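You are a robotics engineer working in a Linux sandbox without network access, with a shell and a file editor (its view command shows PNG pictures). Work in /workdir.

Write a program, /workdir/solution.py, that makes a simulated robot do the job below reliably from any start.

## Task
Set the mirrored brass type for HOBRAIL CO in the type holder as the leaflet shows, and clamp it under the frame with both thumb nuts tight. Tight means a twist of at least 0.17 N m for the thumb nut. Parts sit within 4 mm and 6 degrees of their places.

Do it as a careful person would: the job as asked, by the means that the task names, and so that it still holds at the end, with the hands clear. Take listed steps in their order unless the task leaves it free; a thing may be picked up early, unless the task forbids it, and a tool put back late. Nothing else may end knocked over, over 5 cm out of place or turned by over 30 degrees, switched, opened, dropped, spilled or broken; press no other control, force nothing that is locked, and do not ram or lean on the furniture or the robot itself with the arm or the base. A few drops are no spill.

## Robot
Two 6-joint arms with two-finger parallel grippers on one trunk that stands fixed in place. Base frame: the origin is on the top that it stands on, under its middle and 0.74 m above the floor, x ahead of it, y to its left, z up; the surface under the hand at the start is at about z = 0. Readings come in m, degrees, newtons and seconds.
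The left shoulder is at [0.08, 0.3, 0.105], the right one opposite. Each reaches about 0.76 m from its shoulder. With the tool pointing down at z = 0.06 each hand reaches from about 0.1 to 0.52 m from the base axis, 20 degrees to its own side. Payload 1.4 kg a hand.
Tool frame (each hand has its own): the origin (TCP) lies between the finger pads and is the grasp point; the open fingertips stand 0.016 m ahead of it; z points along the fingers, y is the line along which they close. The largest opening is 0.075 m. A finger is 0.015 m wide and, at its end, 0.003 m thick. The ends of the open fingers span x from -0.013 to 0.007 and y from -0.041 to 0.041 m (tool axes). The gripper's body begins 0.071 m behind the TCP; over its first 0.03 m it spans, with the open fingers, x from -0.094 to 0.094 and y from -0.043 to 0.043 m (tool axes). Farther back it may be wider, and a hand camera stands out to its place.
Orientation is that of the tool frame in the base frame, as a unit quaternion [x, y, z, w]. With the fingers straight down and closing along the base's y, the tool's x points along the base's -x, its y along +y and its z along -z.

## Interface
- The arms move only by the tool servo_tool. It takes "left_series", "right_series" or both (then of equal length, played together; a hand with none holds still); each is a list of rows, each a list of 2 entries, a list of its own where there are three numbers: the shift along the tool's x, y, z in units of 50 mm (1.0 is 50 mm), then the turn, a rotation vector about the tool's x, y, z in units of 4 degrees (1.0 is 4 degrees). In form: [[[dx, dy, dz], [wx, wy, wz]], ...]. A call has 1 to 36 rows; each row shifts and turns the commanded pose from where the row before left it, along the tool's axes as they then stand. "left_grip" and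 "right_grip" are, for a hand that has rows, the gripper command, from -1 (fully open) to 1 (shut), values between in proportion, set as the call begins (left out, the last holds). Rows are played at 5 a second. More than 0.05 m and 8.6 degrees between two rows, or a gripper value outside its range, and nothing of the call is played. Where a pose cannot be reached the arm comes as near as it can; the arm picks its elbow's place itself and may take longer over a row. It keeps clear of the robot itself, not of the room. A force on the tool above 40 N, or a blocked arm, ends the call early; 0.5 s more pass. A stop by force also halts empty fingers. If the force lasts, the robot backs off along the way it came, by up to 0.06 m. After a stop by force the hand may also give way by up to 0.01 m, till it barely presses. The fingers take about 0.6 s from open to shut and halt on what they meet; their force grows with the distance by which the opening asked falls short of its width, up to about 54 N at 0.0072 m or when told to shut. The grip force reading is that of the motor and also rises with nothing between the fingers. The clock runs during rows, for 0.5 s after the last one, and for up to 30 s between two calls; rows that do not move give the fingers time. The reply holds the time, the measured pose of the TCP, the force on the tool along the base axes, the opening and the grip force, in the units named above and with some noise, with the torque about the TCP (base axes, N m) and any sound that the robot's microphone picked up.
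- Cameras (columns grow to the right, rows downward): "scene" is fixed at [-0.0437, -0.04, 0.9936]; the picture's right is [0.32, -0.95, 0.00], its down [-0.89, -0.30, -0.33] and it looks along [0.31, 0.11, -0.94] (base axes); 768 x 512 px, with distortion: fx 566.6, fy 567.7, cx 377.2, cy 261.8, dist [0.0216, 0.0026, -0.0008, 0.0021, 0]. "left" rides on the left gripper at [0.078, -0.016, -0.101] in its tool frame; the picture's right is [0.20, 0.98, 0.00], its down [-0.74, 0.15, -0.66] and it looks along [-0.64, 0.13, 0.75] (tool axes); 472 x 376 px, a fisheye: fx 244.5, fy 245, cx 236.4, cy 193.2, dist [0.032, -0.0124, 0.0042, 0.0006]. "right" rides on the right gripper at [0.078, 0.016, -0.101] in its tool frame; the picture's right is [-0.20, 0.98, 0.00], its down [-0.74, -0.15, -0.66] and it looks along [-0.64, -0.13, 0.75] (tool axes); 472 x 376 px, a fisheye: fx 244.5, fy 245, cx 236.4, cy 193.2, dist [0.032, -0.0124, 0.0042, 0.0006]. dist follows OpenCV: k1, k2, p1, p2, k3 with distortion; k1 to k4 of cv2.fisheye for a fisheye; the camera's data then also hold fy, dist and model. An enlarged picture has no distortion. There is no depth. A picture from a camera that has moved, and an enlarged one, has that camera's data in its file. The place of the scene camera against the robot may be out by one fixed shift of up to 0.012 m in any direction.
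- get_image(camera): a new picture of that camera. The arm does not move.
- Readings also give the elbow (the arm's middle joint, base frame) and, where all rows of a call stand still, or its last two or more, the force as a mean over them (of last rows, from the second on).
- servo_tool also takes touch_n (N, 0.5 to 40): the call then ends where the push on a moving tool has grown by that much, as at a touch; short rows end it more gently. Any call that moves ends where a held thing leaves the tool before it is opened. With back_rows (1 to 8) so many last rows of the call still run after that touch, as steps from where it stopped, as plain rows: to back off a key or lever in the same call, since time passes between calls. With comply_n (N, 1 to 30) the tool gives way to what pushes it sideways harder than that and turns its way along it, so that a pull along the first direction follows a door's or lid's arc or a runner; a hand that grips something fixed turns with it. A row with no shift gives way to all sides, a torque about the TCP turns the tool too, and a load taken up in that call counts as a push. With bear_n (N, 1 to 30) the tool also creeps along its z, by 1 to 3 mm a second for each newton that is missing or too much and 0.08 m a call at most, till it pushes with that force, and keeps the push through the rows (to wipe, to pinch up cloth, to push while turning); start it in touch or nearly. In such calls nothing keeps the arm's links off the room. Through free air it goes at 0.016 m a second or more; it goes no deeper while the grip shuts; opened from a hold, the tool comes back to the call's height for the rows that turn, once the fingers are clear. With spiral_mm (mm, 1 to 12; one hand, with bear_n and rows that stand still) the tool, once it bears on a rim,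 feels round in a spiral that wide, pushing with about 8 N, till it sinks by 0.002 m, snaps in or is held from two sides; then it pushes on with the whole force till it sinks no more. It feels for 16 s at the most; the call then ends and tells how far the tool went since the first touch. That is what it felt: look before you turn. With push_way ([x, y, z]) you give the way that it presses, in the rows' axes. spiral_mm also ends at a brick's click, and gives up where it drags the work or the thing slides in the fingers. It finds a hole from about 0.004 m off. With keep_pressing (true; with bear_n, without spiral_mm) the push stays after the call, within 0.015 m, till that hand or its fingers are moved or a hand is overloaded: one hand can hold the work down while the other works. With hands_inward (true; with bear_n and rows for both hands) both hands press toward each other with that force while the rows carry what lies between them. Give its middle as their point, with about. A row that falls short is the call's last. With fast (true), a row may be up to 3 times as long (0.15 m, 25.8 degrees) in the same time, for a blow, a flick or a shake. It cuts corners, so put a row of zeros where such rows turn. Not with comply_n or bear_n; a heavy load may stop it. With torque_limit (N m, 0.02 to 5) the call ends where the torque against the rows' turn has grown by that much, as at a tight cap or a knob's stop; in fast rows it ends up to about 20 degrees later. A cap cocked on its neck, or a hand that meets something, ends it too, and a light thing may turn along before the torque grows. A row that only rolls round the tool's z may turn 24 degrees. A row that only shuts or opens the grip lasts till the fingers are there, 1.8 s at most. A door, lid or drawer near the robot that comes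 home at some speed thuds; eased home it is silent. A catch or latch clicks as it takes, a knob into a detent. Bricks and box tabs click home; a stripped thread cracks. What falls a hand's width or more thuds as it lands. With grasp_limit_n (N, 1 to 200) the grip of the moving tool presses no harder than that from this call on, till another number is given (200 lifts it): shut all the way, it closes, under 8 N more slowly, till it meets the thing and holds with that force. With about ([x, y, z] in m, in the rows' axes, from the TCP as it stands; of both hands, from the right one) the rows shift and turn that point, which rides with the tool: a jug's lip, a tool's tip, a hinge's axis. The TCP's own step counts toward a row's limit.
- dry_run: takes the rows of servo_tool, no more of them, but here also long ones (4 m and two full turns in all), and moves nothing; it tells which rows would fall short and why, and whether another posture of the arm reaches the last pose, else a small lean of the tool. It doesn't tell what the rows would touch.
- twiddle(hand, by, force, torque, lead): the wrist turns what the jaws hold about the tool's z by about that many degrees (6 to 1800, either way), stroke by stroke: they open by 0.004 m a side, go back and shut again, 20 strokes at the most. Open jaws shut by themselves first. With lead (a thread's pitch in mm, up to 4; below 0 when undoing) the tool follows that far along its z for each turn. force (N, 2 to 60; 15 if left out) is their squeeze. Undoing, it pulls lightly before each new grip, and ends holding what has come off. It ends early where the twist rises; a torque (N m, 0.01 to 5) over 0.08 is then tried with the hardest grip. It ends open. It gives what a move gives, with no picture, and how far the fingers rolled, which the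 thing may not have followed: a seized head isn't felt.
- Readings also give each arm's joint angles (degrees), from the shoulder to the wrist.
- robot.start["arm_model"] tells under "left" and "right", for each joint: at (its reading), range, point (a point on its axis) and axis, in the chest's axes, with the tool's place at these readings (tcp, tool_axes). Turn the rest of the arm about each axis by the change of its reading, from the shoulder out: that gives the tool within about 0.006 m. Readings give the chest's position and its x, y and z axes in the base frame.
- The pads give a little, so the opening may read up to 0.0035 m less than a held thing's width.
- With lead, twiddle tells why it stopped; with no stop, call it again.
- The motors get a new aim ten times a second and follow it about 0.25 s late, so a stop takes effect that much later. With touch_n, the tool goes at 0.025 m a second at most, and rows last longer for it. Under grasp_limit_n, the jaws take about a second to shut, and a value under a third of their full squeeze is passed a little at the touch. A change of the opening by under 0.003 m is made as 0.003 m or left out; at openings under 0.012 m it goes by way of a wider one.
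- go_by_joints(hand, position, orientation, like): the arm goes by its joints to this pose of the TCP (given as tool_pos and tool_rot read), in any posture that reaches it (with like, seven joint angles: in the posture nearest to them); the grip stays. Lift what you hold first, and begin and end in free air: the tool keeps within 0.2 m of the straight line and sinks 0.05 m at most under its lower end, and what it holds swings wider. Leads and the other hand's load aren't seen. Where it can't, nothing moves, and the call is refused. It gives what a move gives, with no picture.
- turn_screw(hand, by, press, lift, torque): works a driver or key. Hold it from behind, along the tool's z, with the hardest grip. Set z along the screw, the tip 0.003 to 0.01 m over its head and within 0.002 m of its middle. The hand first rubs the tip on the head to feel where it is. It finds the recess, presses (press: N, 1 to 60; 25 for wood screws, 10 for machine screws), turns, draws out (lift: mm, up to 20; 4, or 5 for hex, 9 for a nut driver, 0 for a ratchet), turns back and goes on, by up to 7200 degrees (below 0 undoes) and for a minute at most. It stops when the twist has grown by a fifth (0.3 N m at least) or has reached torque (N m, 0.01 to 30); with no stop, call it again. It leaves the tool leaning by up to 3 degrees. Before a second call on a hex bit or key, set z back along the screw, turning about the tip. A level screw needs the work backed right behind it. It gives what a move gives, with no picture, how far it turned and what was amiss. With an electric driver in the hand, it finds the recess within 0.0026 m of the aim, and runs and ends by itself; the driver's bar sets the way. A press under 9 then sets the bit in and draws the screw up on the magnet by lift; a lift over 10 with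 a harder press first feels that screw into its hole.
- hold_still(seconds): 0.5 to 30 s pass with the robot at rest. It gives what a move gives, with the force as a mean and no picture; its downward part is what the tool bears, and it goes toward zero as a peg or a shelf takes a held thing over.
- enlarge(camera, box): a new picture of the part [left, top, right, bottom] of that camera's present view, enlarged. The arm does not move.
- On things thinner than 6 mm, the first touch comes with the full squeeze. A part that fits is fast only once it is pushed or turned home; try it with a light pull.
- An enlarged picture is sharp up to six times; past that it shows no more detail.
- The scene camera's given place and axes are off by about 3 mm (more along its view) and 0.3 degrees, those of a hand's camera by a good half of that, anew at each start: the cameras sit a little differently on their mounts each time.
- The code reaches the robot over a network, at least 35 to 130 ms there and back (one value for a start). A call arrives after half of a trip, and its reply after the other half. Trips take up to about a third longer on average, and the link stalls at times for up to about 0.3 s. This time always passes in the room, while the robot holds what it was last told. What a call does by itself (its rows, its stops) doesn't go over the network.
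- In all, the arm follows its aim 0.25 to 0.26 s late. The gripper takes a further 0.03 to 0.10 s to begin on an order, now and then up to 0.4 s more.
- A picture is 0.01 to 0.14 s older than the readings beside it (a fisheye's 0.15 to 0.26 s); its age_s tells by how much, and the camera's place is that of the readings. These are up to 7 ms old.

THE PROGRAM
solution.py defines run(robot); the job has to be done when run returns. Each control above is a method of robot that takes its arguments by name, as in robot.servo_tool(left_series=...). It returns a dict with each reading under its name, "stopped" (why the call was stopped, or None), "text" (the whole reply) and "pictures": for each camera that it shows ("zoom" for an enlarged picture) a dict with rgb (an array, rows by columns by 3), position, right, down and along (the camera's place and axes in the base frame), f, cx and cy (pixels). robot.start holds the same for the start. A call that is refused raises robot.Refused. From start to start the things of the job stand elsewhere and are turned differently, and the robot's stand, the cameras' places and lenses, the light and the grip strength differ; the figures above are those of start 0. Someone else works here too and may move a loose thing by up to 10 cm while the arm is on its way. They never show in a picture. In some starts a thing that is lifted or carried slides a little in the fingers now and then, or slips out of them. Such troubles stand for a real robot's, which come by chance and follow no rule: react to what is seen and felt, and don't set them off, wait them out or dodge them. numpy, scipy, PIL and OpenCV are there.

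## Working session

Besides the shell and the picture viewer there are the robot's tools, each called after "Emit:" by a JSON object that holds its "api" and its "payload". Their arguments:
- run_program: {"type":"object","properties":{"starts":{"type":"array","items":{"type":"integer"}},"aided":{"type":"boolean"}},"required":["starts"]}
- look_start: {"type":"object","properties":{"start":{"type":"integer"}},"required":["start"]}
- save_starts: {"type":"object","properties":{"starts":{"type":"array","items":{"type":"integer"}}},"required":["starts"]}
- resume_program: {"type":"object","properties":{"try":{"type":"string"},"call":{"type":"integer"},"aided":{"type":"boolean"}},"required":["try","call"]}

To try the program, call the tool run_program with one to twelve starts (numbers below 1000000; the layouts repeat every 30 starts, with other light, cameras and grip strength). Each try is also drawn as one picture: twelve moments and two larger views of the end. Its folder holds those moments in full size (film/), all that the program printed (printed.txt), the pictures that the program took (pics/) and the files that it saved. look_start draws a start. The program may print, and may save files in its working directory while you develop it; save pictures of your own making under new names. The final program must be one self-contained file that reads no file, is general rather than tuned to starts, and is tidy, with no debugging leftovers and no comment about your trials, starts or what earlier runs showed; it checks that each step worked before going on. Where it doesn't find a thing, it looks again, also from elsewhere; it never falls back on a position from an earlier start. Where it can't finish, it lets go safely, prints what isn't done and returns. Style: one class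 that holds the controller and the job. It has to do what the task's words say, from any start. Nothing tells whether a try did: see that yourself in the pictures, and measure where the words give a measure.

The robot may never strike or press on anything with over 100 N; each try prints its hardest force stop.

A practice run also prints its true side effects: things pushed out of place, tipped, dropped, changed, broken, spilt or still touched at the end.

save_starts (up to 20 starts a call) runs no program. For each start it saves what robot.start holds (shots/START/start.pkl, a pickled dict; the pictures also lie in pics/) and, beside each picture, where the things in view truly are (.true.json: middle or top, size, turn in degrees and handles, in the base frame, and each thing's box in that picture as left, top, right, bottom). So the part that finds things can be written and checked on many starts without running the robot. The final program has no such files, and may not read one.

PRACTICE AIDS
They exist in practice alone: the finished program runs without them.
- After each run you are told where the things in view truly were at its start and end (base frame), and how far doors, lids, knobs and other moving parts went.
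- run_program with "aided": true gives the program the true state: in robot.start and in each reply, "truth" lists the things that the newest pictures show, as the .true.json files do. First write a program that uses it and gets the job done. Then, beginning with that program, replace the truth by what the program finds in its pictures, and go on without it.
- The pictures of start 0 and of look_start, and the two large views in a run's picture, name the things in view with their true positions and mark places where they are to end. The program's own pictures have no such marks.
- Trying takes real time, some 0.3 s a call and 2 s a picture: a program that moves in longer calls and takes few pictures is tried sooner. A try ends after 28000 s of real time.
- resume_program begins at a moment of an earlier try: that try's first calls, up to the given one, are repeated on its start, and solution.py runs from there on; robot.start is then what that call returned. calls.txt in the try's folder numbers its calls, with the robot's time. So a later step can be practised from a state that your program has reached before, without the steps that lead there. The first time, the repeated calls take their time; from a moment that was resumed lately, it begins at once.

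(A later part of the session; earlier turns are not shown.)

```bash
cd /workdir && cat src/d_find.py
```

```text
    def calibrate_arm(self, hand):
        """Learns an arm's errors from varied views of the holder and the frame, afresh if later views don't bear them out."""
        arm, marks = self.arms[hand], [part for part in (self.frame, self.holder) if part.seat is None and part.pose is not None]
        options = [(target, self.solve(hand, target)[0]) for part in marks for end in (-80, 0, 80)
                   for target in self.vantages(hand, carry(part.pose, [end, 0, 0]), (110, 130), 15)]
        visited, good, bad = [self.joints(hand)], 0, 0
        while options and good < 8 and len(visited) < 25:
            if good == 0:
                arm.errors, arm.spread = np.zeros(12), np.diag(ARM_ERRORS ** 2)
            novelty = [min(np.linalg.norm((joints - other) * [2, 2, 2, 2, 2, 1]) for other in visited) for _, joints in options]
            target, joints = options.pop(np.argsort(novelty)[-1 if good else min(4 * len(visited) - 4, len(options) // 2)])
            visited.append(joints)
            self.travel(hand, target, 110)
            for part in marks:
                view = self.shoot(hand, carry(part.pose, part.shape.corners * [1.1, 1.8, 1]))
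                found = view and self.locate(view, part, part.pose, 1.5, 0.3)
                if found and found.share > 0.45 and found.score > (0.68 if good else 0.77) and found.strain < 6:
                    self.absorb(found)
                    good += 1
                elif found and found.share > 0.45 and good:
                    bad += 1
            if bad > good + 1:
                good, bad = 0, 0
        return good >= 4

    def vantages(self, hand, point, heights, margin=6):
        """Tool poses from which the hand's camera has a clear view of a point."""
        for yaw, lean, height in itertools.product(range(-180, 180, 30), (0, 20), heights):
            target = pointing_down([0, 0, height], yaw, lean)
            eye = carry(target, self.arms[hand].mount[:3, 3])
            ahead = (eye[2] - point[2]) * np.tan(np.radians(lean * 0.6 + 12))
            target[:2, 3] = point[:2] - eye[:2] - rotation([0, 0, yaw])[:2, 0] * ahead
            if self.feasible(hand, target, 40, margin):
                yield target

    def nearest(self, hand, targets):
        """One of the tool poses that take the least turning of the joints; None if there is none."""
        return min(targets, default=None,
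                   key=lambda target: np.linalg.norm(self.solve(hand, target)[0] - self.joints(hand)) + 30 * self.random.random())

    # ---- The bench ----

    def parking(self, hand, bearing=60, radius=220):
        """A high tool pose at a bearing outward from the arm's base."""
        arm = self.arms[hand]
        place = arm.points[0] * [1, 1, 0] + rotation([0, 0, bearing * arm.side]) @ [radius, 0, 160]
        return pointing_down(place, bearing * arm.side, 22)

    def park(self, hand, target=None):
        target = self.parking(hand) if target is None else target
        if np.linalg.norm(difference(target, self.tool(hand))[:3]) > 30:
            self.travel(hand, target, 140)

    def make_way(self, hand):
        """Takes the other hand aside."""
        other = HANDS[1 - HANDS.index(hand)]
        place = self.tool(other)[:3, 3]
        if place[1] * self.arms[other].side < 450 or place[2] < 130:
            self.park(other)

    def unveil(self, points):
        """Takes both arms to where they hide the fewest of the points from the scene camera; tells which then show."""
        eye, shown = self.camera_pose(self.scene.lens)[:3, 3], np.ones(len(points), bool)
        for hand in sorted(HANDS, key=lambda hand: abs(self.tool(hand)[1, 3])):
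            options = [self.parking(hand, bearing, radius) for bearing in (60, 85, 110, 20, -20) for radius in (220, 340)]
            veils = [hidden(points, eye, self.limbs(hand, self.solve(hand, target)[0])) for target in options]
            best = int(np.argmin([veil.sum() for veil in veils]))
            self.park(hand, options[best])
            shown &= ~veils[best]
        return shown

    def find_board(self):
        self.unveil(np.array(list(itertools.product(range(130, 460, 30), range(-200, 380, 30), [20.0]))))
        view = self.shoot("scene", box_corners((60, -520, 0), (560, 620, 0)))
        shape, middle = board_shape(), np.array([300.0, 0, BOARD_TOP])
        start = self.sweep(self.edge_maps(view, middle, 750, 4), shape, pose(middle), np.arange(70, 110, 0.7), 250)[0][1]
        found = self.fit(view, shape, start, self.view_spread(view, start, 6, 1), view.blockers)
        if found is not None and found.score > 0.3:
            self.board = self.levelled(found.pose, BOARD_TOP)
        return self.board is not None

    def find_long(self, part):
        """Finds the holder or the frame through the scene camera, with the arms at one place after another."""
        grid = carry(self.board, list(itertools.product(range(-270, 271, 30), range(-120, 211, 30), [10])))
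        for attempt in range(4):
            self.unveil(grid[self.random.random(len(grid)) < 0.2 ** attempt] if attempt < 2 else grid[attempt::97])
            view = self.shoot("scene", grid)
            fits = [found for raised in ((0,) if part is self.holder else (FRAME_REST, 0))
                    for found in self.long_fits(view, part, raised)]
            for rough in sorted(fits, key=lambda found: -found.score)[:3]:
                raised = rough.guess[2, 3] - BOARD_TOP
                guess = self.levelled(rough.pose, BOARD_TOP + raised)
                close = self.shoot("scene", carry(guess, part.shape.corners * [1.1, 1.5, 1]))
                found = close and self.locate(close, part, guess, 4, 0.5)
                if found and found.score > 0.55 and found.share > 0.55 and self.tells_apart(part, found):
                    part.pose, part.raised = self.levelled(self.absorb(found), BOARD_TOP + raised), raised
                    return True
        return False

    def long_fits(self, view, part, raised):
        """Rough fits of a long part at the likeliest places in a picture."""
        shape, middle, starts = self.assembly(part)[0], self.board[:3, 3] + [0, 0, raised], []
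        maps = self.edge_maps(view, middle + [0, 0, shape.plane], 460, 2.5)
        yaws = np.arange(0, 180, 1.5)
        for _, start in self.sweep(maps, shape, pose(middle), yaws, 300, 3):
            if len(starts) < 3 and all(np.linalg.norm(start[:3, 3] - other[:3, 3]) > 35 for other in starts):
                starts.append(start)
        fits = [self.fit(view, shape, start, self.view_spread(view, start, 5, 1.5), view.blockers) for start in starts]
        return [found for found in fits if found is not None]

    def tells_apart(self, part, found):
        """Whether a fit shows this long part and not its look-alike: the frame is the one with the bare board inside."""
        other = self.frame if part is self.holder else self.holder
        if other.pose is not None and other.seat is None and np.linalg.norm(other.pose[:2, 3] - found.pose[:2, 3]) < 40:
            return False
        view = found.view
        rival = self.fit(view, other.shape, found.pose, self.view_spread(view, found.pose, 5, 0.5) + np.diag([0, 0, 30, 0, 0, 0]),
                         view.blockers, pose([0, 0, part.shape.plane - other.shape.plane]) @ found.pose)
        return other.seat is not None or rival is None or rival.score < found.score

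    @staticmethod
    def levelled(where, height):
        """A long part's pose laid flat at a height, with its x axis toward the robot's left."""
        return pose([*where[:2, 3], height], [0, 0, heading(where[:3, 0]) % 180])

    def off_board(self, points):
        """How far points lie beyond the board's edge; negative on the board."""
        return (abs(carry(inverse(self.board), points)[..., :2]) - np.array(BOARD_SIZE) / 2).max(-1)

    def floors(self, point):
        """The heights that the surface at a point may have: the board's, the table's or, at the edge, either."""
        outside = self.off_board(point)
        return [BOARD_TOP] * int(outside < 12) + [0.0] * int(outside > -6)

    def surroundings(self):
        """The leaflet behind the board and the robot's own posts and base plates, as solids."""
        edge = -BOARD_SIZE[1] / 2 - 6
        leaflet = [(x, y, z) for x in (-600, 600) for y, z in ((edge, -20), (edge - 130, 300), (edge - 400, 300), (edge - 400, -20))]
        bases = [arm.points[0] * [1, 1, 0] for arm in self.arms.values()]
        posts = [np.vstack([circle(0, 42, z, 8) for z in (-20, 150)]) + base for base in bases + [np.zeros(3)]]
        plates = [box_corners((-36, -100, -20), (36, 100, 12)) + base for base in bases]
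        return [solid(corners) for corners in [carry(self.board, leaflet)] + posts + plates]

    def feasible(self, hand, target, opening, margin):
        """Whether the arm reaches a pose and keeps a margin to the surroundings there."""
        if self.solve(hand, target)[1] < 5:
            return False
        return clearance(carry(target, hand_points(opening)), self.walls).min() > margin

    # ---- Loose parts ----

    def judge(self, found):
        """Rates a fit from 0 to about 1, by its edges, its colour and its letter."""
        shape, view = found.shape, found.view
        merit = found.score + 0.08 * (shape.name == "nut")
        middle = shape.corners.mean(0)
        points = carry(found.pose, middle + (shape.points[found.shown] - middle) * 0.7)
        colours = self.sample(view, self.project(view, points)[0][None])[0]
        golden = (colours[:, 0] - colours[:, 2] > 0.3).mean()
        if shape.glyph is not None and found.pose[2, 2] > 0.8:
            merit = 0.6 * merit + 0.45 * self.glyph_match(view, shape, found.pose, view.blockers)
        # Steel may mirror the wooden table, so a golden tint counts only a little against it.
        return merit - (max(0, 0.6 - golden) if shape.brass else 0.15 * golden)

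    def explained(self, found):
        """The share of the picture's edges on and around a fitted part that its model accounts for."""
        shape, view, cell = found.shape, found.view, 3
        middle = carry(found.pose, shape.corners).mean(0)
        centre, scale = self.project(view, middle)[0], view.focal / np.linalg.norm(middle - view.pose[:3, 3]) / cell
        patch = self.sample(view, np.dstack(np.meshgrid(*[np.arange(-75, 76)] * 2)) * scale + centre)
        slopes = [cv2.Sobel(cv2.GaussianBlur(patch, (0, 0), 0.8), cv2.CV_32F, i, 1 - i) for i in (0, 1)]
        power = np.sqrt(sum((slope ** 2).mean(2) for slope in slopes)).clip(0.12, 0.5) - 0.12

        def cells(points):
            return np.int32((self.project(view, carry(found.pose, points))[0] - centre) / scale + 75.5)

        area, lines = np.zeros((2, 151, 151), np.uint8)
        cv2.fillConvexPoly(area, cv2.convexHull(cells(shape.corners * 1.25 - shape.corners.mean(0) * 0.25)), 1)
        ends = [cells((shape.points + shape.runs * side)[found.shown]) for side in (-0.5, 0.5)]
        cv2.polylines(lines, np.stack(ends, 1), False, 1, 5)
        return (power * lines).sum() / ((power * (area | lines)).sum() + 1e-6)

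    def identify(self, view, maps, centres, kinds):
        """The part, out of (shape, rest) kinds, that best explains the edges near one of the centres."""
        trials = []
        for centre, (shape, rest) in itertools.product(centres, kinds):
            yaws = np.arange(0, (shape.period or 1) if rest == 0 else 360, 7.5)
            for rank, (score, start) in enumerate(self.sweep(maps, shape, pose(centre) @ shape.rests[rest], yaws, 11)[:3]):
                if rest == 0 and shape.glyph is not None:
                    score = 0.8 * score + 0.15 * self.glyph_match(view, shape, start, [])
                trials.append((score - 0.04 * rank * (rest > 0), shape, start))
        trials.sort(key=lambda trial: -trial[0])
        occluders, fits = view.blockers + self.obstacles(*self.loose()), []
        for score, shape, start in trials[:8]:
            found = score > 0.2 and self.fit(view, shape, start, self.view_spread(view, start, 1.2, 4), occluders)
            if found and found.share > 0.6:
                found.merit = self.judge(found)
                fits.append(found)
        return max(fits, key=lambda found: found.merit + 0.5 * self.explained(found), default=None)

    def spot(self, view, centre, radius, kinds):
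        """The small parts, not yet known, that a picture shows within a square around centre."""
        if view is None or not kinds:
            return []
        maps = self.edge_maps(view, np.r_[centre[:2], BOARD_TOP + 22], radius + 45, 1.0)
        for hull in view.hulls[:3]:
            self.blank(maps, hull, 3)
        for part in (self.holder, self.frame):
            if (where := self.whereabouts(part)) is not None:
                self.blank(maps, carry(where, part.shape.corners), 2)
        for corners in self.rests:
            self.blank(maps, corners, 2)
        sums = np.array([cv2.blur(layer, (24, 24)) for layer in maps.layers])
        busy = np.minimum(sums[:4], sums[4:]).max(0)
        columns, rows = np.meshgrid(*[np.arange(len(busy))] * 2)
        ground = maps.origin + np.dstack([columns, rows, 0 * rows])
        busy[busy < maximum_filter(busy, 9)] = 0
        busy[(abs(ground - centre)[..., :2] > radius).any(-1) | (carry(inverse(self.board), ground)[..., 1] < -BOARD_SIZE[1] / 2)] = 0

        def strike(shape, where, reach):
            column, row = self.cast(maps, carry(where, shape.corners).mean(0))
            busy[np.hypot(rows - row, columns - column) < reach] = 0

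        for part in self.loose():
            if part.pose is not None:
                strike(part.shape, part.pose, 20)
        finds = []
        for _ in range(14):
            peak = np.unravel_index(busy.argmax(), busy.shape)
            if busy[peak] < 0.035:
                break
            ray = (ground[peak] - maps.eye) / (maps.origin[2] - maps.eye[2])
            middles = [(maps.eye + ray * (floor + 15 - maps.eye[2]), floor) for floor in (BOARD_TOP, 0.0)]
            centres = [np.r_[middle[:2], floor] for middle, floor in middles
                       if floor in self.floors(middle) and not hidden(middle[None], maps.eye, view.blockers)[0]]
            found = self.identify(view, maps, centres, kinds)
            busy[np.hypot(rows - peak[0], columns - peak[1]) < 15] = 0
            if found and found.merit > (0.56 if view.camera == "scene" else 0.72):
                finds.append(found)
                strike(found.shape, found.pose, 24)
        return finds

    def loose(self):
        return [part for part in self.blocks + self.nuts if part.seat is None]

    def tiles(self, size, margin):
        """The middles of squares that cover the board, and the table around it by a margin."""
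        low, high = np.array(BOARD_SIZE) / -2 - [margin, 0], np.array(BOARD_SIZE) / 2 + margin
        ranges = [np.linspace(a + size / 2, b - size / 2, int(np.ceil((b - a) / size))) for a, b in zip(low, high)]
        return carry(self.board, list(itertools.product(*ranges, [0])))

    def kinds(self, lying):
        """The (shape, rest) pairs to look for: all loose parts upright, or the missing ones in any other way."""
        shapes = {part.shape.name: part.shape for part in self.loose() if part.pose is None or not lying}
        return [(shape, rest) for shape in shapes.values()
                for rest in (range(1, len(shape.rests) - 2 * (shape.period == 180)) if lying else [0])]

    def clues(self):
        """Yields places worth a close look: where parts were lost, where the scene camera shows something new, and then all."""
        unseen, views, tried = self.tiles(30, 110), [], []
        yield from [part.trace for part in self.loose() if part.pose is None and part.trace is not None]

        def fresh(finds):
            places = [(found.merit < 0.68, carry(found.pose, found.shape.corners).mean(0)) for found in finds]
            for _, place in sorted(places, key=lambda entry: (entry[0], entry[1][1])):
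                known = [carry(part.pose, part.shape.corners).mean(0) for part in self.loose() if part.pose is not None]
                if all(np.linalg.norm((place - other)[:2]) > 22 for other in known + tried):
                    tried.append(place)
                    yield place

        for _ in range(3):
            shown = self.unveil(unseen + [0, 0, 12])
            views = [(self.shoot("scene", centre + box_corners((-115, -115, 0), (115, 115, 20))), centre, 108)
                     for centre in self.tiles(200, 110) if (abs(unseen[shown] - centre).max(1) < 100).any()]
            yield from fresh([found for view in views for found in self.spot(*view, self.kinds(False))])
            if sum(part.pose is None for part in self.loose()) < 3:
                yield from fresh([found for view in views for found in self.spot(*view, self.kinds(True))])
            unseen = unseen[~shown]
            if not len(unseen):
                break
        yield from sorted(self.tiles(130, 110), key=lambda centre: centre[1])

    @staticmethod
    def nearer_first(point):
        return HANDS if point[1] > 0 else HANDS[::-1]

    def inspect(self, centre):
        """Takes a close look at a place with the nearer hand that can, and notes the parts that show there."""
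        centre = np.r_[centre[:2], BOARD_TOP]
        for hand in self.nearer_first(centre):
            target = self.nearest(hand, self.vantages(hand, centre, (120,), 12))
            if target is not None and self.arms[hand].load is None:
                self.make_way(hand)
                self.grip(hand, 75)
                self.travel(hand, target, 120)
                return self.take_stock(hand, centre, 75)

    def take_stock(self, hand, centre, radius):
        """Gives the places of the new parts that this hand's camera shows around centre to parts of their kinds."""
        view = self.shoot(hand, centre + box_corners((-radius - 10, -radius - 10, 0), (radius + 10, radius + 10, 25)))
        for lying in (False, True):
            for found in sorted(self.spot(view, centre, radius, self.kinds(lying)), key=lambda found: -found.merit):
                twins = sorted((part for part in self.loose() if part.shape is found.shape), key=lambda part: part.pose is not None)
                if twins[0].pose is None or (len(twins) == 1 and not lying and found.merit > 0.85):
                    twins[0].pose = self.settled(twins[0], found.pose)

    @staticmethod
    def lose(part, place=None):
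        """Forgets a part's pose, but not the place to look for it first."""
        place = carry(part.pose, part.shape.corners).mean(0) if place is None else place
        part.pose, part.trace = None, np.r_[place[:2], BOARD_TOP]

    def search(self, *parts):
        """Looks for small parts until all are known; tells whether they are."""
        for place in self.clues():
            self.inspect(place)
            if all(part.pose is not None for part in parts):
                return True
        return False
```

```bash
cd /workdir && cat src/e_plan.py
```

```text
    # ---- Planning ----

    def efforts(self, hand, targets, openings, obstacles):
        """How awkward each tool pose is among the obstacles; infinite where it can't be taken."""
        slacks = np.minimum(self.solve(hand, targets)[1], self.solve(hand, pose([0, 0, 42]) @ targets)[1] + 3)
        result = np.full(len(targets), np.inf)
        for i in np.flatnonzero(slacks >= 5):
            points = carry(targets[i], hand_points(openings[i]))
            low = points[points[:, 2] < max(60, points[:, 2].min() + 1)]
            ground = low[:, 2] - BOARD_TOP * (self.off_board(low) < 3)
            doubt = 0.05 * np.maximum(0, np.linalg.norm(low - targets[i, :3, 3], axis=1) - 30)
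            room = min(clearance(points, self.walls).min() - 5, (np.minimum(clearance(low, obstacles), ground + 1) - doubt).min())
            if room >= 2:
                lean = np.degrees(np.arccos(min(1, -targets[i, 2, 2])))
                misses = sum(np.linalg.norm(difference(targets[i], miss)) < 14 for miss in self.arms[hand].misses)
                result[i] = (lean / 25) ** 2 + 6 / slacks[i] + 2 / room + misses ** 3
        return result

    @staticmethod
    def eased(part, where, grasp):
        """Where to let go of a part that is to lie at a pose: a hand that would lean far lets it fall the last degrees."""
        tool = where @ grasp
        lean = np.degrees(np.arctan2(tool[2, 0], -tool[2, 2]))
        tilted = nudged(where, np.r_[0, 0, 0, -tool[:3, 1] * np.sign(lean) * np.clip(abs(lean) - 30, 0, 15)])
        before, after = carry(where, part.shape.corners), carry(tilted, part.shape.corners)
        return pose([*(before - after).mean(0)[:2], before[:, 2].min() - after[:, 2].min()]) @ tilted

    def holds(self, part, where, purpose="take"):
        """The effort of each (hand, grasp number) that can take a part at a pose, lay it there or set it in the holder."""
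        targets = where @ np.array([grasp.pose for grasp in part.shape.grasps])
        numbers = np.flatnonzero((targets[:, 2, 2] < -0.58) & (abs(targets[:, 2, 1]) < 0.16))
        grasps = {number: part.shape.grasps[number] for number in numbers if part.shape.grasps[number].final or purpose != "set"}
        if not grasps:
            return {}
        targets = np.array([(self.eased(part, where, grasp.pose) if purpose == "lay" else where) @ grasp.pose
                            for grasp in grasps.values()])
        openings = [grasp.width + 14 for grasp in grasps.values()]
        obstacles = [planes for planes in self.obstacles(part) if purpose != "set" and clearance(where[None, :3, 3], [planes])[0] < 170]
        return {(hand, number): effort for hand in HANDS
                for number, effort in zip(grasps, self.efforts(hand, targets, openings, obstacles)) if effort < np.inf}

    def reaches(self, points):
        """The distances of points from the two arms' bases."""
        return np.array([np.linalg.norm(points[:, :2] - arm.points[0, :2], axis=1) for arm in self.arms.values()])

    def free_spots(self, part, shunned=None):
        """A few clear places on the board, well away from a shunned point: near each arm and between the two."""
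        grid = carry(self.board, list(itertools.product(range(-390, 391, 15), range(-100, 136, 15), [0])))
        room, reach = clearance(grid + [0, 0, 9], self.obstacles(part) + [solid(rest) for rest in self.rests]), self.reaches(grid)
        crowding = 8 * np.maximum(0, 55 - room) + 1e4 * (room < 30)
        if shunned is not None:
            crowding += 1e4 * (np.linalg.norm(grid - shunned, axis=1) < 190)
        spots = []
        for strain in (abs(reach - 270).max(0), abs(reach - 270).max(0), abs(reach[0] - 260), abs(reach[1] - 260)):
            spots.append(grid[np.argmin(strain + crowding)])
            crowding = crowding + 1e4 * (np.linalg.norm(grid - spots[-1], axis=1) < 60)
        return spots

    def plan(self, part, seat):
        """The first move on the easiest way to a seat: its hand, its grasp and where to put the part down, if at all."""
        goals = self.holds(part, self.holder.pose @ seat, "set")
        twins = [part.pose @ pose(turn=[0, 0, yaw]) for yaw in range(0, 360, part.shape.period or 30)]
        starts = [(where, self.holds(part, where)) for where in twins]

        def link(first, second):
            return min(((first[key] + second[key], key) for key in first if key in second), default=(np.inf, None))

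        def best_of(stops):
            moves = [(cost + effort, key, where, stop) for stop, efforts, cost in stops for where, here in starts
                     for effort, key in [link(here, efforts)]]
            return min(moves, key=lambda move: move[0])

        best = best_of([(None, goals, 0)])
        for rests in (part.shape.rests[:1], part.shape.rests) if part.shape.small else ():
            if best[0] < (3.5 if len(rests) == 1 else np.inf):
                break
            stops = [pose(spot, [0, 0, yaw]) @ rest for spot in self.free_spots(part) for rest in rests for yaw in range(0, 360, 30)]
            takes, lays = ([self.holds(part, stop, purpose) for stop in stops] for purpose in ("take", "lay"))
            remaining = dict(goals)
            for _ in range(4):
                costs = [2 + link(efforts, remaining)[0] for efforts in takes]
                for efforts, cost in zip(lays, costs):
                    remaining.update({key: effort + cost for key, effort in efforts.items() if effort + cost < remaining.get(key, np.inf)})
            best = min(best, best_of(list(zip(stops, lays, costs))), key=lambda move: move[0])
        cost, key, where, stop = best
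        if cost > 30:
            return None
        part.pose = where
        return Record(hand=key[0], grasp=part.shape.grasps[key[1]], stop=stop)

    # ---- Picking and carrying ----

    def around(self, hand, part, where, margin):
        """The points that a picture of a part should hold; of a long one, the stretch from the camera to past the fingers."""
        if part.shape.small:
            return carry(where, box_corners(part.shape.corners.min(0) - margin, part.shape.corners.max(0) + margin))
        tool = self.tool(hand)
        eye, tip = carry(tool, [self.arms[hand].mount[:3, 3], TIP])
        ahead = rotation([0, 0, heading(-tool[:3, 0])])
        ends = np.array([eye - ahead[:, 0] * 15, tip + ahead[:, 0] * (margin + 35)])
        ends[:, 2] = where[2, 3] + part.shape.plane
        return np.vstack([ends + ahead[:, 1] * side for side in (-36, 36)])

    def look_at(self, hand, part, place, turn):
        """The pose of a lying part as this hand's camera sees it now; None if it is not where it was."""
        view = self.shoot(hand, self.around(hand, part, part.pose, 20))
        found = view and self.locate(view, part, part.pose, place, turn)
        if not found or found.share < 0.25 or found.strain > 7 or self.judge(found) < 0.6:
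            return None
        seen = self.absorb(found)
        part.pose = self.settled(part, seen)
        return seen

    def settled(self, part, seen):
        """The pose in which a part seen so must lie on the floor under it."""
        rest = max(part.shape.rests, key=lambda rest: rest[2, :3] @ seen[2, :3])
        if part.shape.period == 0:
            seen = seen @ pose(turn=[0, 0, (heading(seen[2]) - heading(rest[2])) * (abs(rest[2, 2]) < 0.5)])
        middle = carry(seen, part.shape.corners).mean(0)
        floor = min(self.floors(middle), key=lambda floor: abs(floor + rest[2, 3] - seen[2, 3]))
        flat = pose([0, 0, floor + part.raised], [0, 0, heading((seen @ inverse(rest))[:3, 0])]) @ rest
        flat[:2, 3] += (middle - carry(flat, part.shape.corners).mean(0))[:2]
        return flat

    def close_on(self, hand, part, grasp):
        """Shuts the fingers round a part, aiming by the hand's camera on the way down; returns the grasp as last seen."""
        self.make_way(hand)
        self.grip(hand, grasp.width + 14)
        self.travel(hand, pose([0, 0, 45]) @ part.pose @ grasp.pose)
        for height, place, turn in ((18, 4, 4), (1, 2, 2)):
            for _ in range(3):
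                seen = self.look_at(hand, part, place, turn)
                if seen is None:
                    return None
                target = pose([0, 0, height]) @ seen @ grasp.pose
                if height > 1 or np.linalg.norm(difference(target, self.tool(hand))[:2]) < 2.5:
                    break
                self.move(hand, pose([0, 0, 17]) @ target)
            self.move(hand, target, step=8)
        for attempt in range(5):
            seen = self.look_at(hand, part, 2, 2)
            if seen is None or attempt == 4 or (abs(difference(seen @ grasp.pose, self.tool(hand))[:3]) < [1.3, 1.3, 1]).all():
                break
            self.move(hand, seen @ grasp.pose)
        actual = inverse(part.pose if seen is None else seen) @ self.tool(hand)
        self.grip(hand, 0, grasp_limit_n=30 if part.shape.small else 200)
        self.play(hand, [STILL] * 2)
        return actual

    def pick(self, hand, part, grasp, lift=45):
        """Takes a part and lifts it; tells whether it is held."""
        arm, actual = self.arms[hand], self.close_on(hand, part, grasp)
        if actual is None or abs(self.opening(hand) + 0.6 - grasp.width) > 2:
            return False
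        arm.load, arm.grasp, part.raised = part, self.squared(actual, grasp), 0.0
        self.shift(hand, [0, 0, lift], step=10)
        return self.check_load(hand)

    @staticmethod
    def squared(actual, grasp):
        """The grasp once the closing pads have centred the part and turned it flat against them."""
        error = difference(inverse(actual), inverse(grasp.pose))
        return inverse(nudged(inverse(grasp.pose), error * [1, 0, 1, 0, 1, 0]))

    def check_load(self, hand, view=None):
        """Measures how the held part sits in the fingers, in a given picture only if it has slid; tells whether it is there."""
        arm, tool = self.arms[hand], self.tool(hand)
        part, guess, given = arm.load, tool @ inverse(arm.grasp), view is not None
        if self.opening(hand) < 6:
            return False
        view = view or self.shoot(hand, self.around(hand, part, guess, 12))
        occluders = view.blockers + self.obstacles(part)

        def freedom(slide, tilt):
            return spread_along(tool, [slide, 0.8, slide, 0.5, tilt, 0.5])

        near = self.fit(view, part.shape, guess, freedom(0.6, 1) if given else freedom(1.5, 3), occluders)
        if given and (near is None or near.score > 0.72):
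            return True
        starts = [pose([0, 0, -drop]) @ guess for drop in (0, 4, 8, 12)]
        far = self.best_fit(view, part.shape, guess, freedom(4, 8), occluders, starts[:4 if near is None or near.score < 0.8 else 1])
        if far and far.score > max(0.5, near.score + (0.12 if given else 0.02) if near else 0):
            arm.grasp = inverse(far.pose) @ tool
        elif near and near.score > 0.5 and not given:
            arm.grasp = inverse(near.pose) @ tool
        elif not given:
            return False
        return True

    def release(self, hand, width):
        """Opens the fingers a little and lifts them clear."""
        self.grip(hand, width + 9)
        self.arms[hand].load = None
        self.shift(hand, [0, 0, 40], step=10)

    def put_down(self, hand, where):
        """Sets the held part down at a free place and looks how it then lies."""
        arm = self.arms[hand]
        part, width = arm.load, self.opening(hand)
        self.travel(hand, pose([0, 0, 40]) @ self.eased(part, where, arm.grasp) @ arm.grasp)
        if self.check_load(hand) or self.opening(hand) > 6:
            target = self.eased(part, where, arm.grasp) @ arm.grasp
            self.move(hand, pose([0, 0, 7]) @ target, step=10)
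            self.move(hand, pose([0, 0, -3]) @ target, step=3)
        part.pose = self.settled(part, self.tool(hand) @ inverse(arm.grasp))
        self.release(hand, width)
        if part.shape.small:
            self.lose(part)
            self.take_stock(hand, part.trace, 25)
        elif self.look_at(hand, part, 3, 2) is None:
            self.find_long(part)

    def give_up(self, hand, part, shunned=None):
        """Frees the hand of a part, and forgets where the part is unless it is seen put down."""
        arm = self.arms[hand]
        if arm.load is not part or self.opening(hand) < 6:
            self.release(hand, part.shape.width + 5)
            self.lose(part)
            return
        lying = self.settled(part, self.tool(hand) @ inverse(arm.grasp))
        corners = carry(lying, part.shape.corners)
        level = pose(-np.r_[corners.mean(0)[:2], corners[:, 2].min()]) @ lying
        stops = [pose(spot, [0, 0, yaw]) @ level for spot in self.free_spots(part, shunned) for yaw in range(0, 360, 30)]
        if part is self.frame:
            stops = [self.frame_home @ pose(turn=[0, 0, yaw]) for yaw in (0, 180)]
            part.raised = self.frame_home[2, 3] - BOARD_TOP
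        targets = np.array([self.eased(part, stop, arm.grasp) @ arm.grasp for stop in stops])
        efforts = self.efforts(hand, targets, [round(self.opening(hand)) + 14] * len(stops), self.obstacles(part))
        self.put_down(hand, stops[int(np.argmin(efforts))])

    # ---- Cramped parts ----

    def rough_grasp(self, part):
        """The easiest hand and grasp that get the fingers round a part, square to its faces or not; None if there is none."""
        corners = carry(part.pose, part.shape.corners)
        floor, top = corners[:, 2].min(), corners[:, 2].max()
        grasps, faults = [], []
        for lean, yaw, roll, short in itertools.product((0, 14, 26, 35, 43), range(0, 360, 15), range(0, 360, 15), (0, 5)):
            slant = pointing_down([0, 0, 0], yaw, lean) @ pose(turn=[0, 0, roll])
            if abs(slant[2, 1]) < 0.4 and (lean or not yaw):
                width = round(np.ptp(corners @ slant[:3, 1]))
                drop = abs(slant[2, 1]) * (width / 2 + 10) + abs(slant[2, 0]) * 6
                tip = np.r_[corners.mean(0)[:2] - short * slant[:2, 2], max(floor + 2 + drop, top - 9)]
                if tip[2] < top - 4:
                    grasps.append(Record(pose=inverse(part.pose) @ pose(tip) @ slant @ pose(-TIP), width=width))
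                    faults.append(8 * abs(slant[2, 1]) + short / 4 + width / 8)
        targets, openings = part.pose @ np.array([grasp.pose for grasp in grasps]), [grasp.width + 14 for grasp in grasps]
        costs = np.array([self.efforts(hand, targets, openings, self.obstacles(part)) + faults for hand in HANDS])
        arm, number = np.unravel_index(costs.argmin(), costs.shape)
        return (HANDS[arm], grasps[number]) if costs.min() < 100 else None

    def draw_out(self, part):
        """Takes a part out of a cramped place and sets it down at a free one; tells whether a hand could try."""
        choice = self.rough_grasp(part)
        if choice is None:
            return False
        hand, grasp = choice
        arm = self.arms[hand]
        arm.misses.append(part.pose @ grasp.pose)
        actual = self.close_on(hand, part, grasp)
        if actual is not None and self.opening(hand) > 8:
            arm.load, arm.grasp = part, actual
            self.shift(hand, [0, 0, 45], step=10)
        self.give_up(hand, part)
        return True

    def tracks(self, part):
        """Straight ways for a fingertip that pushes a part toward more room, best first."""
        corners, obstacles = carry(part.pose, part.shape.corners), self.obstacles(part) + self.walls
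        middle, tracks = np.r_[corners.mean(0)[:2], corners[:, 2].min() + 6], []
        for bearing, length in itertools.product(range(0, 360, 15), (40, 70, 100)):
            steps = np.r_[-25, np.linspace(0, length, length // 15 + 1), length + 16]
            track = middle + np.outer(steps, rotation([0, 0, bearing])[:, 0])
            edge = self.off_board(track[1:]) * (1 if middle[2] < BOARD_TOP else -1)
            room = np.minimum(clearance(track[1:] + [0, 0, 3], obstacles), edge)
            crowding = max(0, 180 - self.reaches(track[-1:]).min()) + 2 * max(0, 35 - room[-1])
            if room.min() > min(17, room[0] - 1.5):
                tracks.append((crowding + 0.2 * length + 10 * self.random.random(), track[:-1]))
        return [track for _, track in sorted(tracks, key=lambda entry: entry[0])]

    def sweep_for(self, part):
        """A hand and the tool poses through which it can push a part toward more room; None if there are none."""
        slants = np.array([pointing_down([0, 0, 0], yaw, lean) @ pose(turn=[0, 0, roll]) @ pose(-TIP) for lean in (0, 20, 36, 45, 54)
                           for yaw in range(0, 360 if lean else 1, 15) for roll in range(0, 360, 15)])
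        for track, hand in itertools.product(self.tracks(part), self.nearer_first(part.pose[:3, 3])):
            # The tool swings along with the arm, so that it keeps its lean toward the arm's base.
            frames = np.array([pose(point, [0, 0, heading(point - self.arms[hand].points[0])]) for point in track])
            options, costs = slants, np.zeros(len(slants))
            for number, frame in enumerate(frames):
                if len(options):
                    among = self.obstacles(part) if number else self.obstacles()
                    costs = np.maximum(costs, self.efforts(hand, frame @ options, [6] * len(options), among))
                    options, costs = options[costs < 12], costs[costs < 12]
            if len(options):
                return hand, frames @ options[np.argmin(costs)]
        return None

    def rake(self, part):
        """Pushes a part that no grasp can take some way with the fingertips; tells whether a hand could try."""
        sweep = self.sweep_for(part)
        if sweep is None:
            return False
        (hand, way), before = sweep, part.pose
        self.arms[hand].misses.append(way[0])
        self.make_way(hand)
        self.grip(hand, 40)
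        self.travel(hand, pose([0, 0, 42]) @ way[0])
        seen = self.look_at(hand, part, 4, 4)
        way = way if seen is None else pose((seen - before)[:3, 3]) @ way
        self.grip(hand, 6)
        self.move(hand, pose([0, 0, 20]) @ way[0], step=6)
        self.move(hand, *way, step=4)
        self.shift(hand, [0, 0, 42], step=10)
        self.lose(part, carry(way[-1], TIP))
        return True

    def make_room(self, part):
        """Takes the loose parts around a cramped one to free places; tells whether there were any."""
        moved = False
        for other in self.loose():
            if other is not part and other.pose is not None and np.linalg.norm((other.pose - part.pose)[:2, 3]) < 150:
                takes = self.holds(other, other.pose)
                if takes:
                    hand, number = min(takes, key=takes.get)
                    self.pick(hand, other, other.shape.grasps[number])
                    self.give_up(hand, other, part.pose[:3, 3])
                    moved = True
        return moved

    def fetch(self, part, seat):
        """Gets a part into a hand that can take it to its seat, by way of free places if need be; returns that hand."""
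        for _ in range(25):
            if part.pose is None and not (self.search(part) if part.shape.small else self.find_long(part)):
                return None
            move = self.plan(part, seat)
            if move is None:
                if not (part.shape.small and (self.make_room(part) or self.draw_out(part) or self.rake(part))):
                    self.lose(part)
                continue
            target = part.pose @ move.grasp.pose
            if not self.pick(move.hand, part, move.grasp):
                self.arms[move.hand].misses.append(target)
                self.give_up(move.hand, part)
            elif move.stop is None:
                return move.hand
            else:
                self.put_down(move.hand, move.stop)
        return None
```

```bash
cd /workdir && cat src/f_job.py src/g_nuts.py src/h_run.py
```

```text
    # ---- Working in the holder ----

    def see_holder(self, hand, margin=10, learn=False):
        """A fit of the holder with what is set in it, through this hand's camera; None if it is not where it was."""
        holder = self.holder
        shape, members = self.assembly(holder)
        view = self.shoot(hand, self.around(hand, holder, holder.pose, margin))
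        if view and self.arms[hand].load is not None and not self.check_load(hand, view):
            return None
        found = view and self.best_fit(view, shape, holder.pose, self.view_spread(view, holder.pose, 1 + learn, 0.3),
                                       view.blockers + self.obstacles(*members), [self.arms[hand].holder_seen])
        if not found or found.score < 0.55 or found.strain > 7:
            return None
        if learn:
            found.pose = self.absorb(found)
            holder.pose = self.levelled(found.pose, BOARD_TOP)
        self.arms[hand].holder_seen = found.pose
        return found

    def approach(self, hand, goal, margin):
        """Carries the held part to a pose in the holder's frame; tells whether the part and the holder then show."""
        arm = self.arms[hand]
        for _ in range(2):
            self.travel(hand, self.holder.pose @ goal @ arm.grasp, 100 if arm.load.shape.small else 115)
            if not self.check_load(hand):
                return False
            if self.see_holder(hand, margin, learn=arm.load.shape.small):
                return True
            if not self.find_long(self.holder):
                return False
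            self.make_way(hand)
        return False

    def held_in(self, hand, frame):
        """The pose of the held part in another pose's frame."""
        return inverse(frame) @ self.tool(hand) @ inverse(self.arms[hand].grasp)

    def align(self, hand, goal, tolerance, tries=5):
        """Brings the held part to a pose in the holder's frame; returns the holder's pose as last seen."""
        for attempt in range(tries):
            found = self.see_holder(hand)
            if not found:
                return None
            if attempt == tries - 1 or (abs(difference(goal, self.held_in(hand, found.pose))) < tolerance).all():
                return found.pose
            self.move(hand, found.pose @ goal @ self.arms[hand].grasp, step=8)

    def lead(self, hand, holder, *goals, **options):
        """Leads the held part through poses in the holder's frame; returns its pose there as then seen."""
        self.move(hand, *[holder @ goal @ self.arms[hand].grasp for goal in goals], step=2.5, **options)
        found = self.see_holder(hand)
        return self.held_in(hand, found.pose) if found else None

    def line_end(self):
        """Where the set line ends, and where it would end without gaps."""
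        done = [block for block in self.blocks if block.seat is not None]
        packed = sum(block.shape.width for block in done) - SLOT_SIZE[0] / 2
        return max(packed, done[-1].seat[0, 3] + done[-1].shape.width / 2) if done else packed, packed

    @staticmethod
    def in_slot(x, y=0.0, z=SLOT_FLOOR, roll=0.0, pitch=0.0):
        """A block's pose in the holder's frame."""
        return pose([x, y, z], rotation([roll, pitch, 0]) @ rotation([0, 0, 180]))

    def tip_in(self, hand, start, entry, side):
        """Tips the held block into the slot, one edge first; returns the holder's pose if the block got in."""
        at, rim, roll, offset, pitch = self.in_slot, HOLDER_SIZE[2], 12 * side, 3 * side, 2 * (entry != start)
        holder = self.align(hand, at(start, offset, 29, roll), [2.5, 1.3, 2, 2, 2, 1])
        if holder is None:
            return None
        low = rim - 1.5
        now = self.lead(hand, holder, at(entry, offset, 28.5, roll, pitch), at(entry, offset, low, roll, pitch))
        while now is not None and now[2, 3] > rim - 0.3 and low > rim - 6:
            low -= 2
            now = self.lead(hand, holder, at(entry, offset, low, roll, pitch), onward=True)
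        across = at(entry, -9 * side, low - 1, roll, pitch)
        now = self.lead(hand, holder, across, across, at(entry, -8 * side, low - 6, roll * 0.8, pitch),
                        at(entry, -3 * side, low - 9, 0, 2), at(entry, 0, low - 12, 0, 2), onward=True)
        if now is not None and now[2, 3] > rim - 4 and abs(now[1, 3]) < 1.5:
            shake = [at(start + x, y, low - 15, 0, 2) for x, y in ((0, 4), (2, 0), (0, -4), (-2, 0), (0, 0))]
            now = self.lead(hand, holder, *shake, onward=True)
        if now is not None and now[2, 3] < rim - 3 and abs(now[1, 3]) < 1.8:
            return holder
        self.move(hand, holder @ at(start, 0, 38) @ self.arms[hand].grasp, step=5, onward=True)
        return None

    def set_block(self, hand, block, attempt):
        """Puts the held block in the slot and slides it against the line."""
        arm, half, at = self.arms[hand], block.shape.width / 2, self.in_slot
        end, packed = self.line_end()
        home, tight = packed + half, SLOT_SIZE[0] / 2 - end - 2 * half < 14
        start = end + half + (5 if tight else 8)

        def ease(side):
            return min(7, self.solve(hand, self.holder.pose @ at(home, 0, HOLDER_SIZE[2], 12 * side) @ arm.grasp)[1])

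        side = max((1, -1) if attempt % 2 else (-1, 1), key=ease)
        if not self.approach(hand, at(start, 3 * side, 60, 12 * side), 60):
            return False
        if not 11 < carry(arm.grasp, TIP)[2] < 21 or arm.grasp[2, 2] > -0.75:
            return False
        self.move(hand, self.holder.pose @ at(start, 3 * side, 44, 12 * side) @ arm.grasp, step=8)
        if self.align(hand, at(start, 3 * side, 43, 12 * side), [2.5, 2.5, 4, 2, 2, 1.5]) is None:
            return False
        holder = self.tip_in(hand, start, home - 5 if tight else start, side)
        if holder is None:
            return False
        height = SLOT_FLOOR + 4.5
        for push in (8, 12, 16, 20):
            now = self.lead(hand, holder, at(home - push, 0, height, 0, 3), onward=True)
            if now is None or now[0, 3] < home + 1.3:
                break
            height += np.clip(SLOT_FLOOR + 4.5 - now[2, 3], -3, 2)
        now = self.lead(hand, holder, *[at(home - push - 3, 0, SLOT_FLOOR - depth, 0, 3) for depth in (5, 1)], onward=True)
        if now is None or now[2, 3] > SLOT_FLOOR + 7.5 or abs(now[1, 3]) > 1.8 or now[0, 3] > end + half + 10:
            self.move(hand, holder @ at(start, 0, 45) @ arm.grasp, step=5, onward=True)
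            return False
        block.seat = at(home)
        self.line_up()
        self.release(hand, HEAD_DEPTH)
        return True

    def line_up(self):
        """Works out the seats of the set blocks from their widths and the gaps before them."""
        end = 0.2 - SLOT_SIZE[0] / 2
        for block in self.blocks:
            if block.seat is not None:
                block.seat[0, 3] = end + block.gap + block.shape.width / 2
                end += block.gap + block.shape.width + 0.04

    def measure_line(self, hand, newest):
        """Measures how the set blocks stand, as far as they show from where the hand is; tells whether the newest does."""
        seen, end, found = self.see_holder(hand, 130, learn=True), -SLOT_SIZE[0] / 2, None
        for number, block in enumerate(self.blocks):
            if not seen or block.seat is None:
                break
            guess, view, half = seen.pose @ block.seat, seen.view, block.shape.width / 2
            occluders = view.blockers + self.obstacles(block)
            for offset in (0, 5, 10, 15) if block is newest else (0,):
                start = seen.pose @ pose([offset, 0, 0]) @ block.seat
                found = self.fit(view, block.shape, start, spread_along(guess, [2, 0.6, 0.2, 0.2, 0.2, 1.5]), occluders)
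                if found and found.share > 0.25 and self.judge(found) > 0.55:
                    break
            else:
                end, found = None, None
                continue
            where = inverse(seen.pose) @ found.pose
            block.seat = pose([*where[:2, 3], SLOT_FLOOR], [0, 0, heading(where[:3, 0])])
            if end is not None:
                gap = where[0, 3] - half - end
                block.gap = gap if gap > (1 if number else 1.8) else 0.0
            end = where[0, 3] + half
        self.line_up()
        return found is not None

    def check_line(self, hand, newest):
        """Looks, from elsewhere if need be, whether the newest block stands in the line."""
        self.shift(hand, [0, 0, 40], **{hand + "_grip": -1})
        for _ in range(3):
            if self.measure_line(hand, newest):
                return True
            views = list(self.vantages(hand, self.whereabouts(newest)[:3, 3], (125,), 12))
            if views:
                self.travel(hand, views[self.random.integers(len(views))], 120)
        self.lose(newest, self.whereabouts(newest)[:3, 3])
        newest.seat, newest.gap = None, 0.0
        return False

    def set_frame(self, hand):
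        """Lowers the held frame over the studs and the type, feeling again wherever it sits on them."""
        arm, seat = self.arms[hand], HOLDER_SIZE[2]

        def at(z, offset=(0, 0)):
            return pose([*offset, z])

        if not self.approach(hand, at(62), 10) or self.align(hand, at(48), [2, 2, 3, 1, 1, 0.6]) is None:
            return False
        for attempt in range(12):
            offset = self.random.normal(0, 0.8, 2) * (attempt > 3)
            holder = self.align(hand, at(40.5, offset), [0.7, 0.6, 1.5, 1, 0.6, 0.25], 6)
            now = holder if holder is None else self.lead(hand, holder, at(31, offset))
            if now is None:
                return False
            if now[2, 3] < STUD_TOP - 2.5:
                now = self.lead(hand, holder, at(seat - 4, offset), onward=True)
                if now is not None and now[2, 3] < seat + 6.5:
                    self.frame.seat = at(seat)
                    self.release(hand, FRAME_SIZE[1])
                    return True
            self.move(hand, holder @ at(42, offset) @ arm.grasp, step=4, onward=True)
            self.check_load(hand)
        return False

    # ---- The nuts ----

    def swing(self, hand, centre):
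        """The widest run of falling yaws of a nut at centre through which the hand can turn it."""
        runs, last = [], None
        for yaw in np.arange(720, 0, -7.5):
            target = self.holder.pose @ pose(centre, [0, 0, yaw]) @ self.arms[hand].grasp
            joints = self.solve(hand, target)[0] if self.feasible(hand, target, 40, 8) else None
            if joints is not None:
                if last is None or abs(joints - last).max() > 40:
                    runs.append([])
                runs[-1].append(yaw)
            last = joints
        return max(runs, key=len, default=[])

    def twist(self, hand, holder, centre, yaws, **options):
        """Turns the hand about a nut's axis from the first yaw through the others; returns how far it got."""
        arm, before = self.arms[hand], self.joints(hand)
        first, *targets = [holder @ pose(centre, [0, 0, yaw]) @ arm.grasp for yaw in yaws]
        arm.aim = self.forward(hand, self.closest(hand, first, 2.5))[0]
        self.move(hand, *targets, onward=True, **options)
        return abs((self.joints(hand) - before) @ self.forward(hand, before)[1][5])

    def start_nut(self, hand, nut, x):
        """Sets the held nut on a stud and gives it a first turn; tells whether it then holds against a light pull."""
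        yaws = self.swing(hand, [x, 0, STUD_TOP])
        for attempt in range(5 if len(yaws) > 6 else 0):
            centre = np.r_[self.random.normal([x, 0], 0.8 * (attempt > 1)), STUD_TOP + 4]
            goal = pose(centre, [0, 0, yaws[0]])
            if not self.approach(hand, pose([0, 0, 20]) @ goal, 40):
                return False
            holder = self.align(hand, pose([0, 0, 8]) @ goal, [2, 2, 3, 1, 1, 8])
            holder = holder if holder is None else self.align(hand, goal, [0.7, 0.7, 1.3, 1, 1, 8], 7)
            if holder is None:
                return False
            self.play(hand, [STILL] * 8, bear_n=3)
            nut.turned = self.twist(hand, holder, centre, yaws, bear_n=3)
            before = self.tool(hand)[2, 3]
            self.shift(hand, [0, 0, 10], step=3)
            if self.tool(hand)[2, 3] - before < 2.5 and self.opening(hand) > 6:
                self.shift(hand, [0, 0, -7], step=3)
                return True
        return False

    def tighten(self, hand, nut, x):
        """Runs a started nut down stroke by stroke, then twists it until it has twice withstood the torque."""
        arm, snug, held, torque = self.arms[hand], False, 0, 0.28
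        arm.load, arm.grasp = None, nut.shape.grasps[0].pose
        for _ in range(45):
            nut.seat = pose([x, 0, max(FRAME_TOP, STUD_TOP - 0.5 - nut.turned / 360 * PITCH)])
            centre = nut.seat[:3, 3] + [0, 0, 1]
            self.grip(hand, nut.shape.width + 16)
            yaws = self.swing(hand, centre)
            if not yaws:
                return False
            here = int(np.argmin(abs(wrapped(np.array(yaws) - heading(self.held_in(hand, self.holder.pose)[:3, 0])))))
            first = min(here, len(yaws) // 3) if snug else 0
            self.move(hand, *[self.holder.pose @ pose(centre, [0, 0, yaw]) @ arm.grasp for yaw in yaws[first:here + 1][::-1]])
            holder = self.align(hand, pose(centre, [0, 0, yaws[first]]), [2, 2, 1.6, 2, 2, 10])
            if holder is None:
                return False
            if snug:
                reply = self.call("twiddle", hand=hand, by=60, force=60, torque=torque)
                held = held + 1 if "torque" in (reply["stopped"] or "") else 0
                if held == 2:
                    return True
                torque = max(0.21, torque - 0.02 * (held == 0))
                continue
            self.grip(hand, 0, grasp_limit_n=40)
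            if abs(self.opening(hand) + 1 - nut.shape.width) < 2.5:
                nut.turned += self.twist(hand, holder, centre, yaws[first:], torque_limit=0.12)
                snug = nut.turned > (1700 if self.state["stopped"] else 2600)
        return False

    # ---- The job ----

    def prepare(self):
        """Finds the board, the holder and the frame, calibrates both arms on them and finds the small parts."""
        if not self.find_board():
            return False
        self.walls = self.surroundings()
        if not self.find_long(self.holder) or not self.find_long(self.frame):
            return False
        self.frame_home = self.frame.pose
        self.rests = [carry(self.frame.pose, box_corners((x - 12, -37, -self.frame.raised), (x + 12, 37, 0.1))) for x in (-80, 80)]
        for hand in HANDS:
            self.make_way(hand)
            self.travel(hand, pointing_down([280, 250 * self.arms[hand].side, 120], 0), 120)
            self.calibrate_mount(hand)
            self.grip(hand, 30)
            self.calibrate_arm(hand)
        self.search(*self.loose())
        self.draw_holder()
        return True

    def draw_holder(self):
        """Moves the holder a little way out if it stands too close to an arm's base to work in."""
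        holder, obstacles = self.holder, self.obstacles(self.holder) + [solid(rest) for rest in self.rests]
        rim = np.vstack([np.linspace(*edge, 25) for edge in outline(rectangle(*HOLDER_SIZE[:2], 5))])

        def cramp(where):
            return max(0, 165 - self.reaches(carry(where, [[x, 0, 0] for x in np.linspace(-STUD_X, STUD_X, 9)])).min())

        if cramp(holder.pose) < 15:
            return
        steps = [np.array([x, y, 0, 0, 0, yaw]) for x in range(0, 36, 5) for y in range(-30, 31, 10) for yaw in range(-18, 19, 3)]
        steps = [step for step in steps if np.hypot(*step[:2]) <= 35 and clearance(carry(nudged(holder.pose, step), rim), obstacles).min() > 14]
        steps.sort(key=lambda step: cramp(nudged(holder.pose, step)) + 0.1 * np.linalg.norm(step))
        here = self.holds(holder, holder.pose)
        for goal in [nudged(holder.pose, step) for step in steps[:10]]:
            there = self.holds(holder, goal)
            shared = [key for key in here if key in there]
            if shared and cramp(goal) < cramp(holder.pose) - 10:
                hand, number = min(shared, key=lambda key: here[key] + there[key])
                if self.pick(hand, holder, holder.shape.grasps[number], lift=18):
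                    for height in (8, 5, -3):
                        self.move(hand, pose([0, 0, height]) @ goal @ self.arms[hand].grasp, step=4)
                    holder.pose = goal
                self.release(hand, holder.shape.width + 5)
                if self.look_at(hand, holder, 5, 3) is None:
                    self.find_long(holder)
                return

    def choose(self, part, place):
        """Of like loose parts, lets this one be the one that lies nearest to a place."""
        twins = [other for other in self.loose() if other.shape is part.shape]
        poses = sorted((other.pose for other in twins), key=lambda where: np.inf if where is None else np.linalg.norm(where[:3, 3] - place))
        for other, where in zip(twins, poses):
            other.pose = where

    def add_block(self, block):
        self.choose(block, carry(self.holder.pose, [self.line_end()[0] - 100, 0, 0]))
        for attempt in range(6):
            hand = self.fetch(block, self.in_slot(self.line_end()[0] + block.shape.width / 2 + 2, 0, SLOT_FLOOR + 4))
            if hand is None:
                return False
            if not (self.set_block(hand, block, attempt) or self.opening(hand) > 6 and self.set_block(hand, block, attempt + 1)):
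                self.give_up(hand, block)
            elif self.check_line(hand, block):
                return True
        return False

    def add_frame(self):
        for _ in range(3):
            hand = self.fetch(self.frame, pose([0, 0, HOLDER_SIZE[2] + 4]))
            if hand is None:
                return False
            if self.set_frame(hand):
                return True
            self.give_up(hand, self.frame)
        return False

    def add_nut(self, nut, x):
        self.choose(nut, carry(self.holder.pose, [3 * x, 0, 0]))
        for _ in range(3):
            hand = self.fetch(nut, pose([x, 0, STUD_TOP]))
            if hand is None:
                return False
            if self.start_nut(hand, nut, x):
                tight = self.tighten(hand, nut, x)
                self.release(hand, nut.shape.width + 6)
                return tight
            self.give_up(hand, nut)
        return False

    def work(self):
        """Does the steps in their order; returns the names of those that are not done."""
        steps = [("finding the holder and the frame", self.prepare, ())]
        steps += [(f"block {block.shape.name.replace('_', 'spacer')}", self.add_block, (block,)) for block in self.blocks]
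        steps += [("frame", self.add_frame, ())]
        steps += [(f"{side} nut", self.add_nut, (nut, x)) for side, nut, x in zip(("right", "left"), self.nuts, (-STUD_X, STUD_X))]
        for number, (_, step, arguments) in enumerate(steps):
            if not step(*arguments):
                return [name for name, _, _ in steps[number:]]
        return []

    def withdraw(self):
        """Puts down whatever is held and takes both hands clear."""
        for hand, arm in self.arms.items():
            if arm.load is not None:
                self.give_up(hand, arm.load)
        for hand in sorted(HANDS, key=lambda hand: abs(self.tool(hand)[1, 3])):
            self.park(hand)


def run(robot):
    setter = TypeSetter(robot)
    undone = setter.work()
    setter.withdraw()
    print("Not done: " + ", ".join(undone) if undone else "The type is set and clamped.")
```

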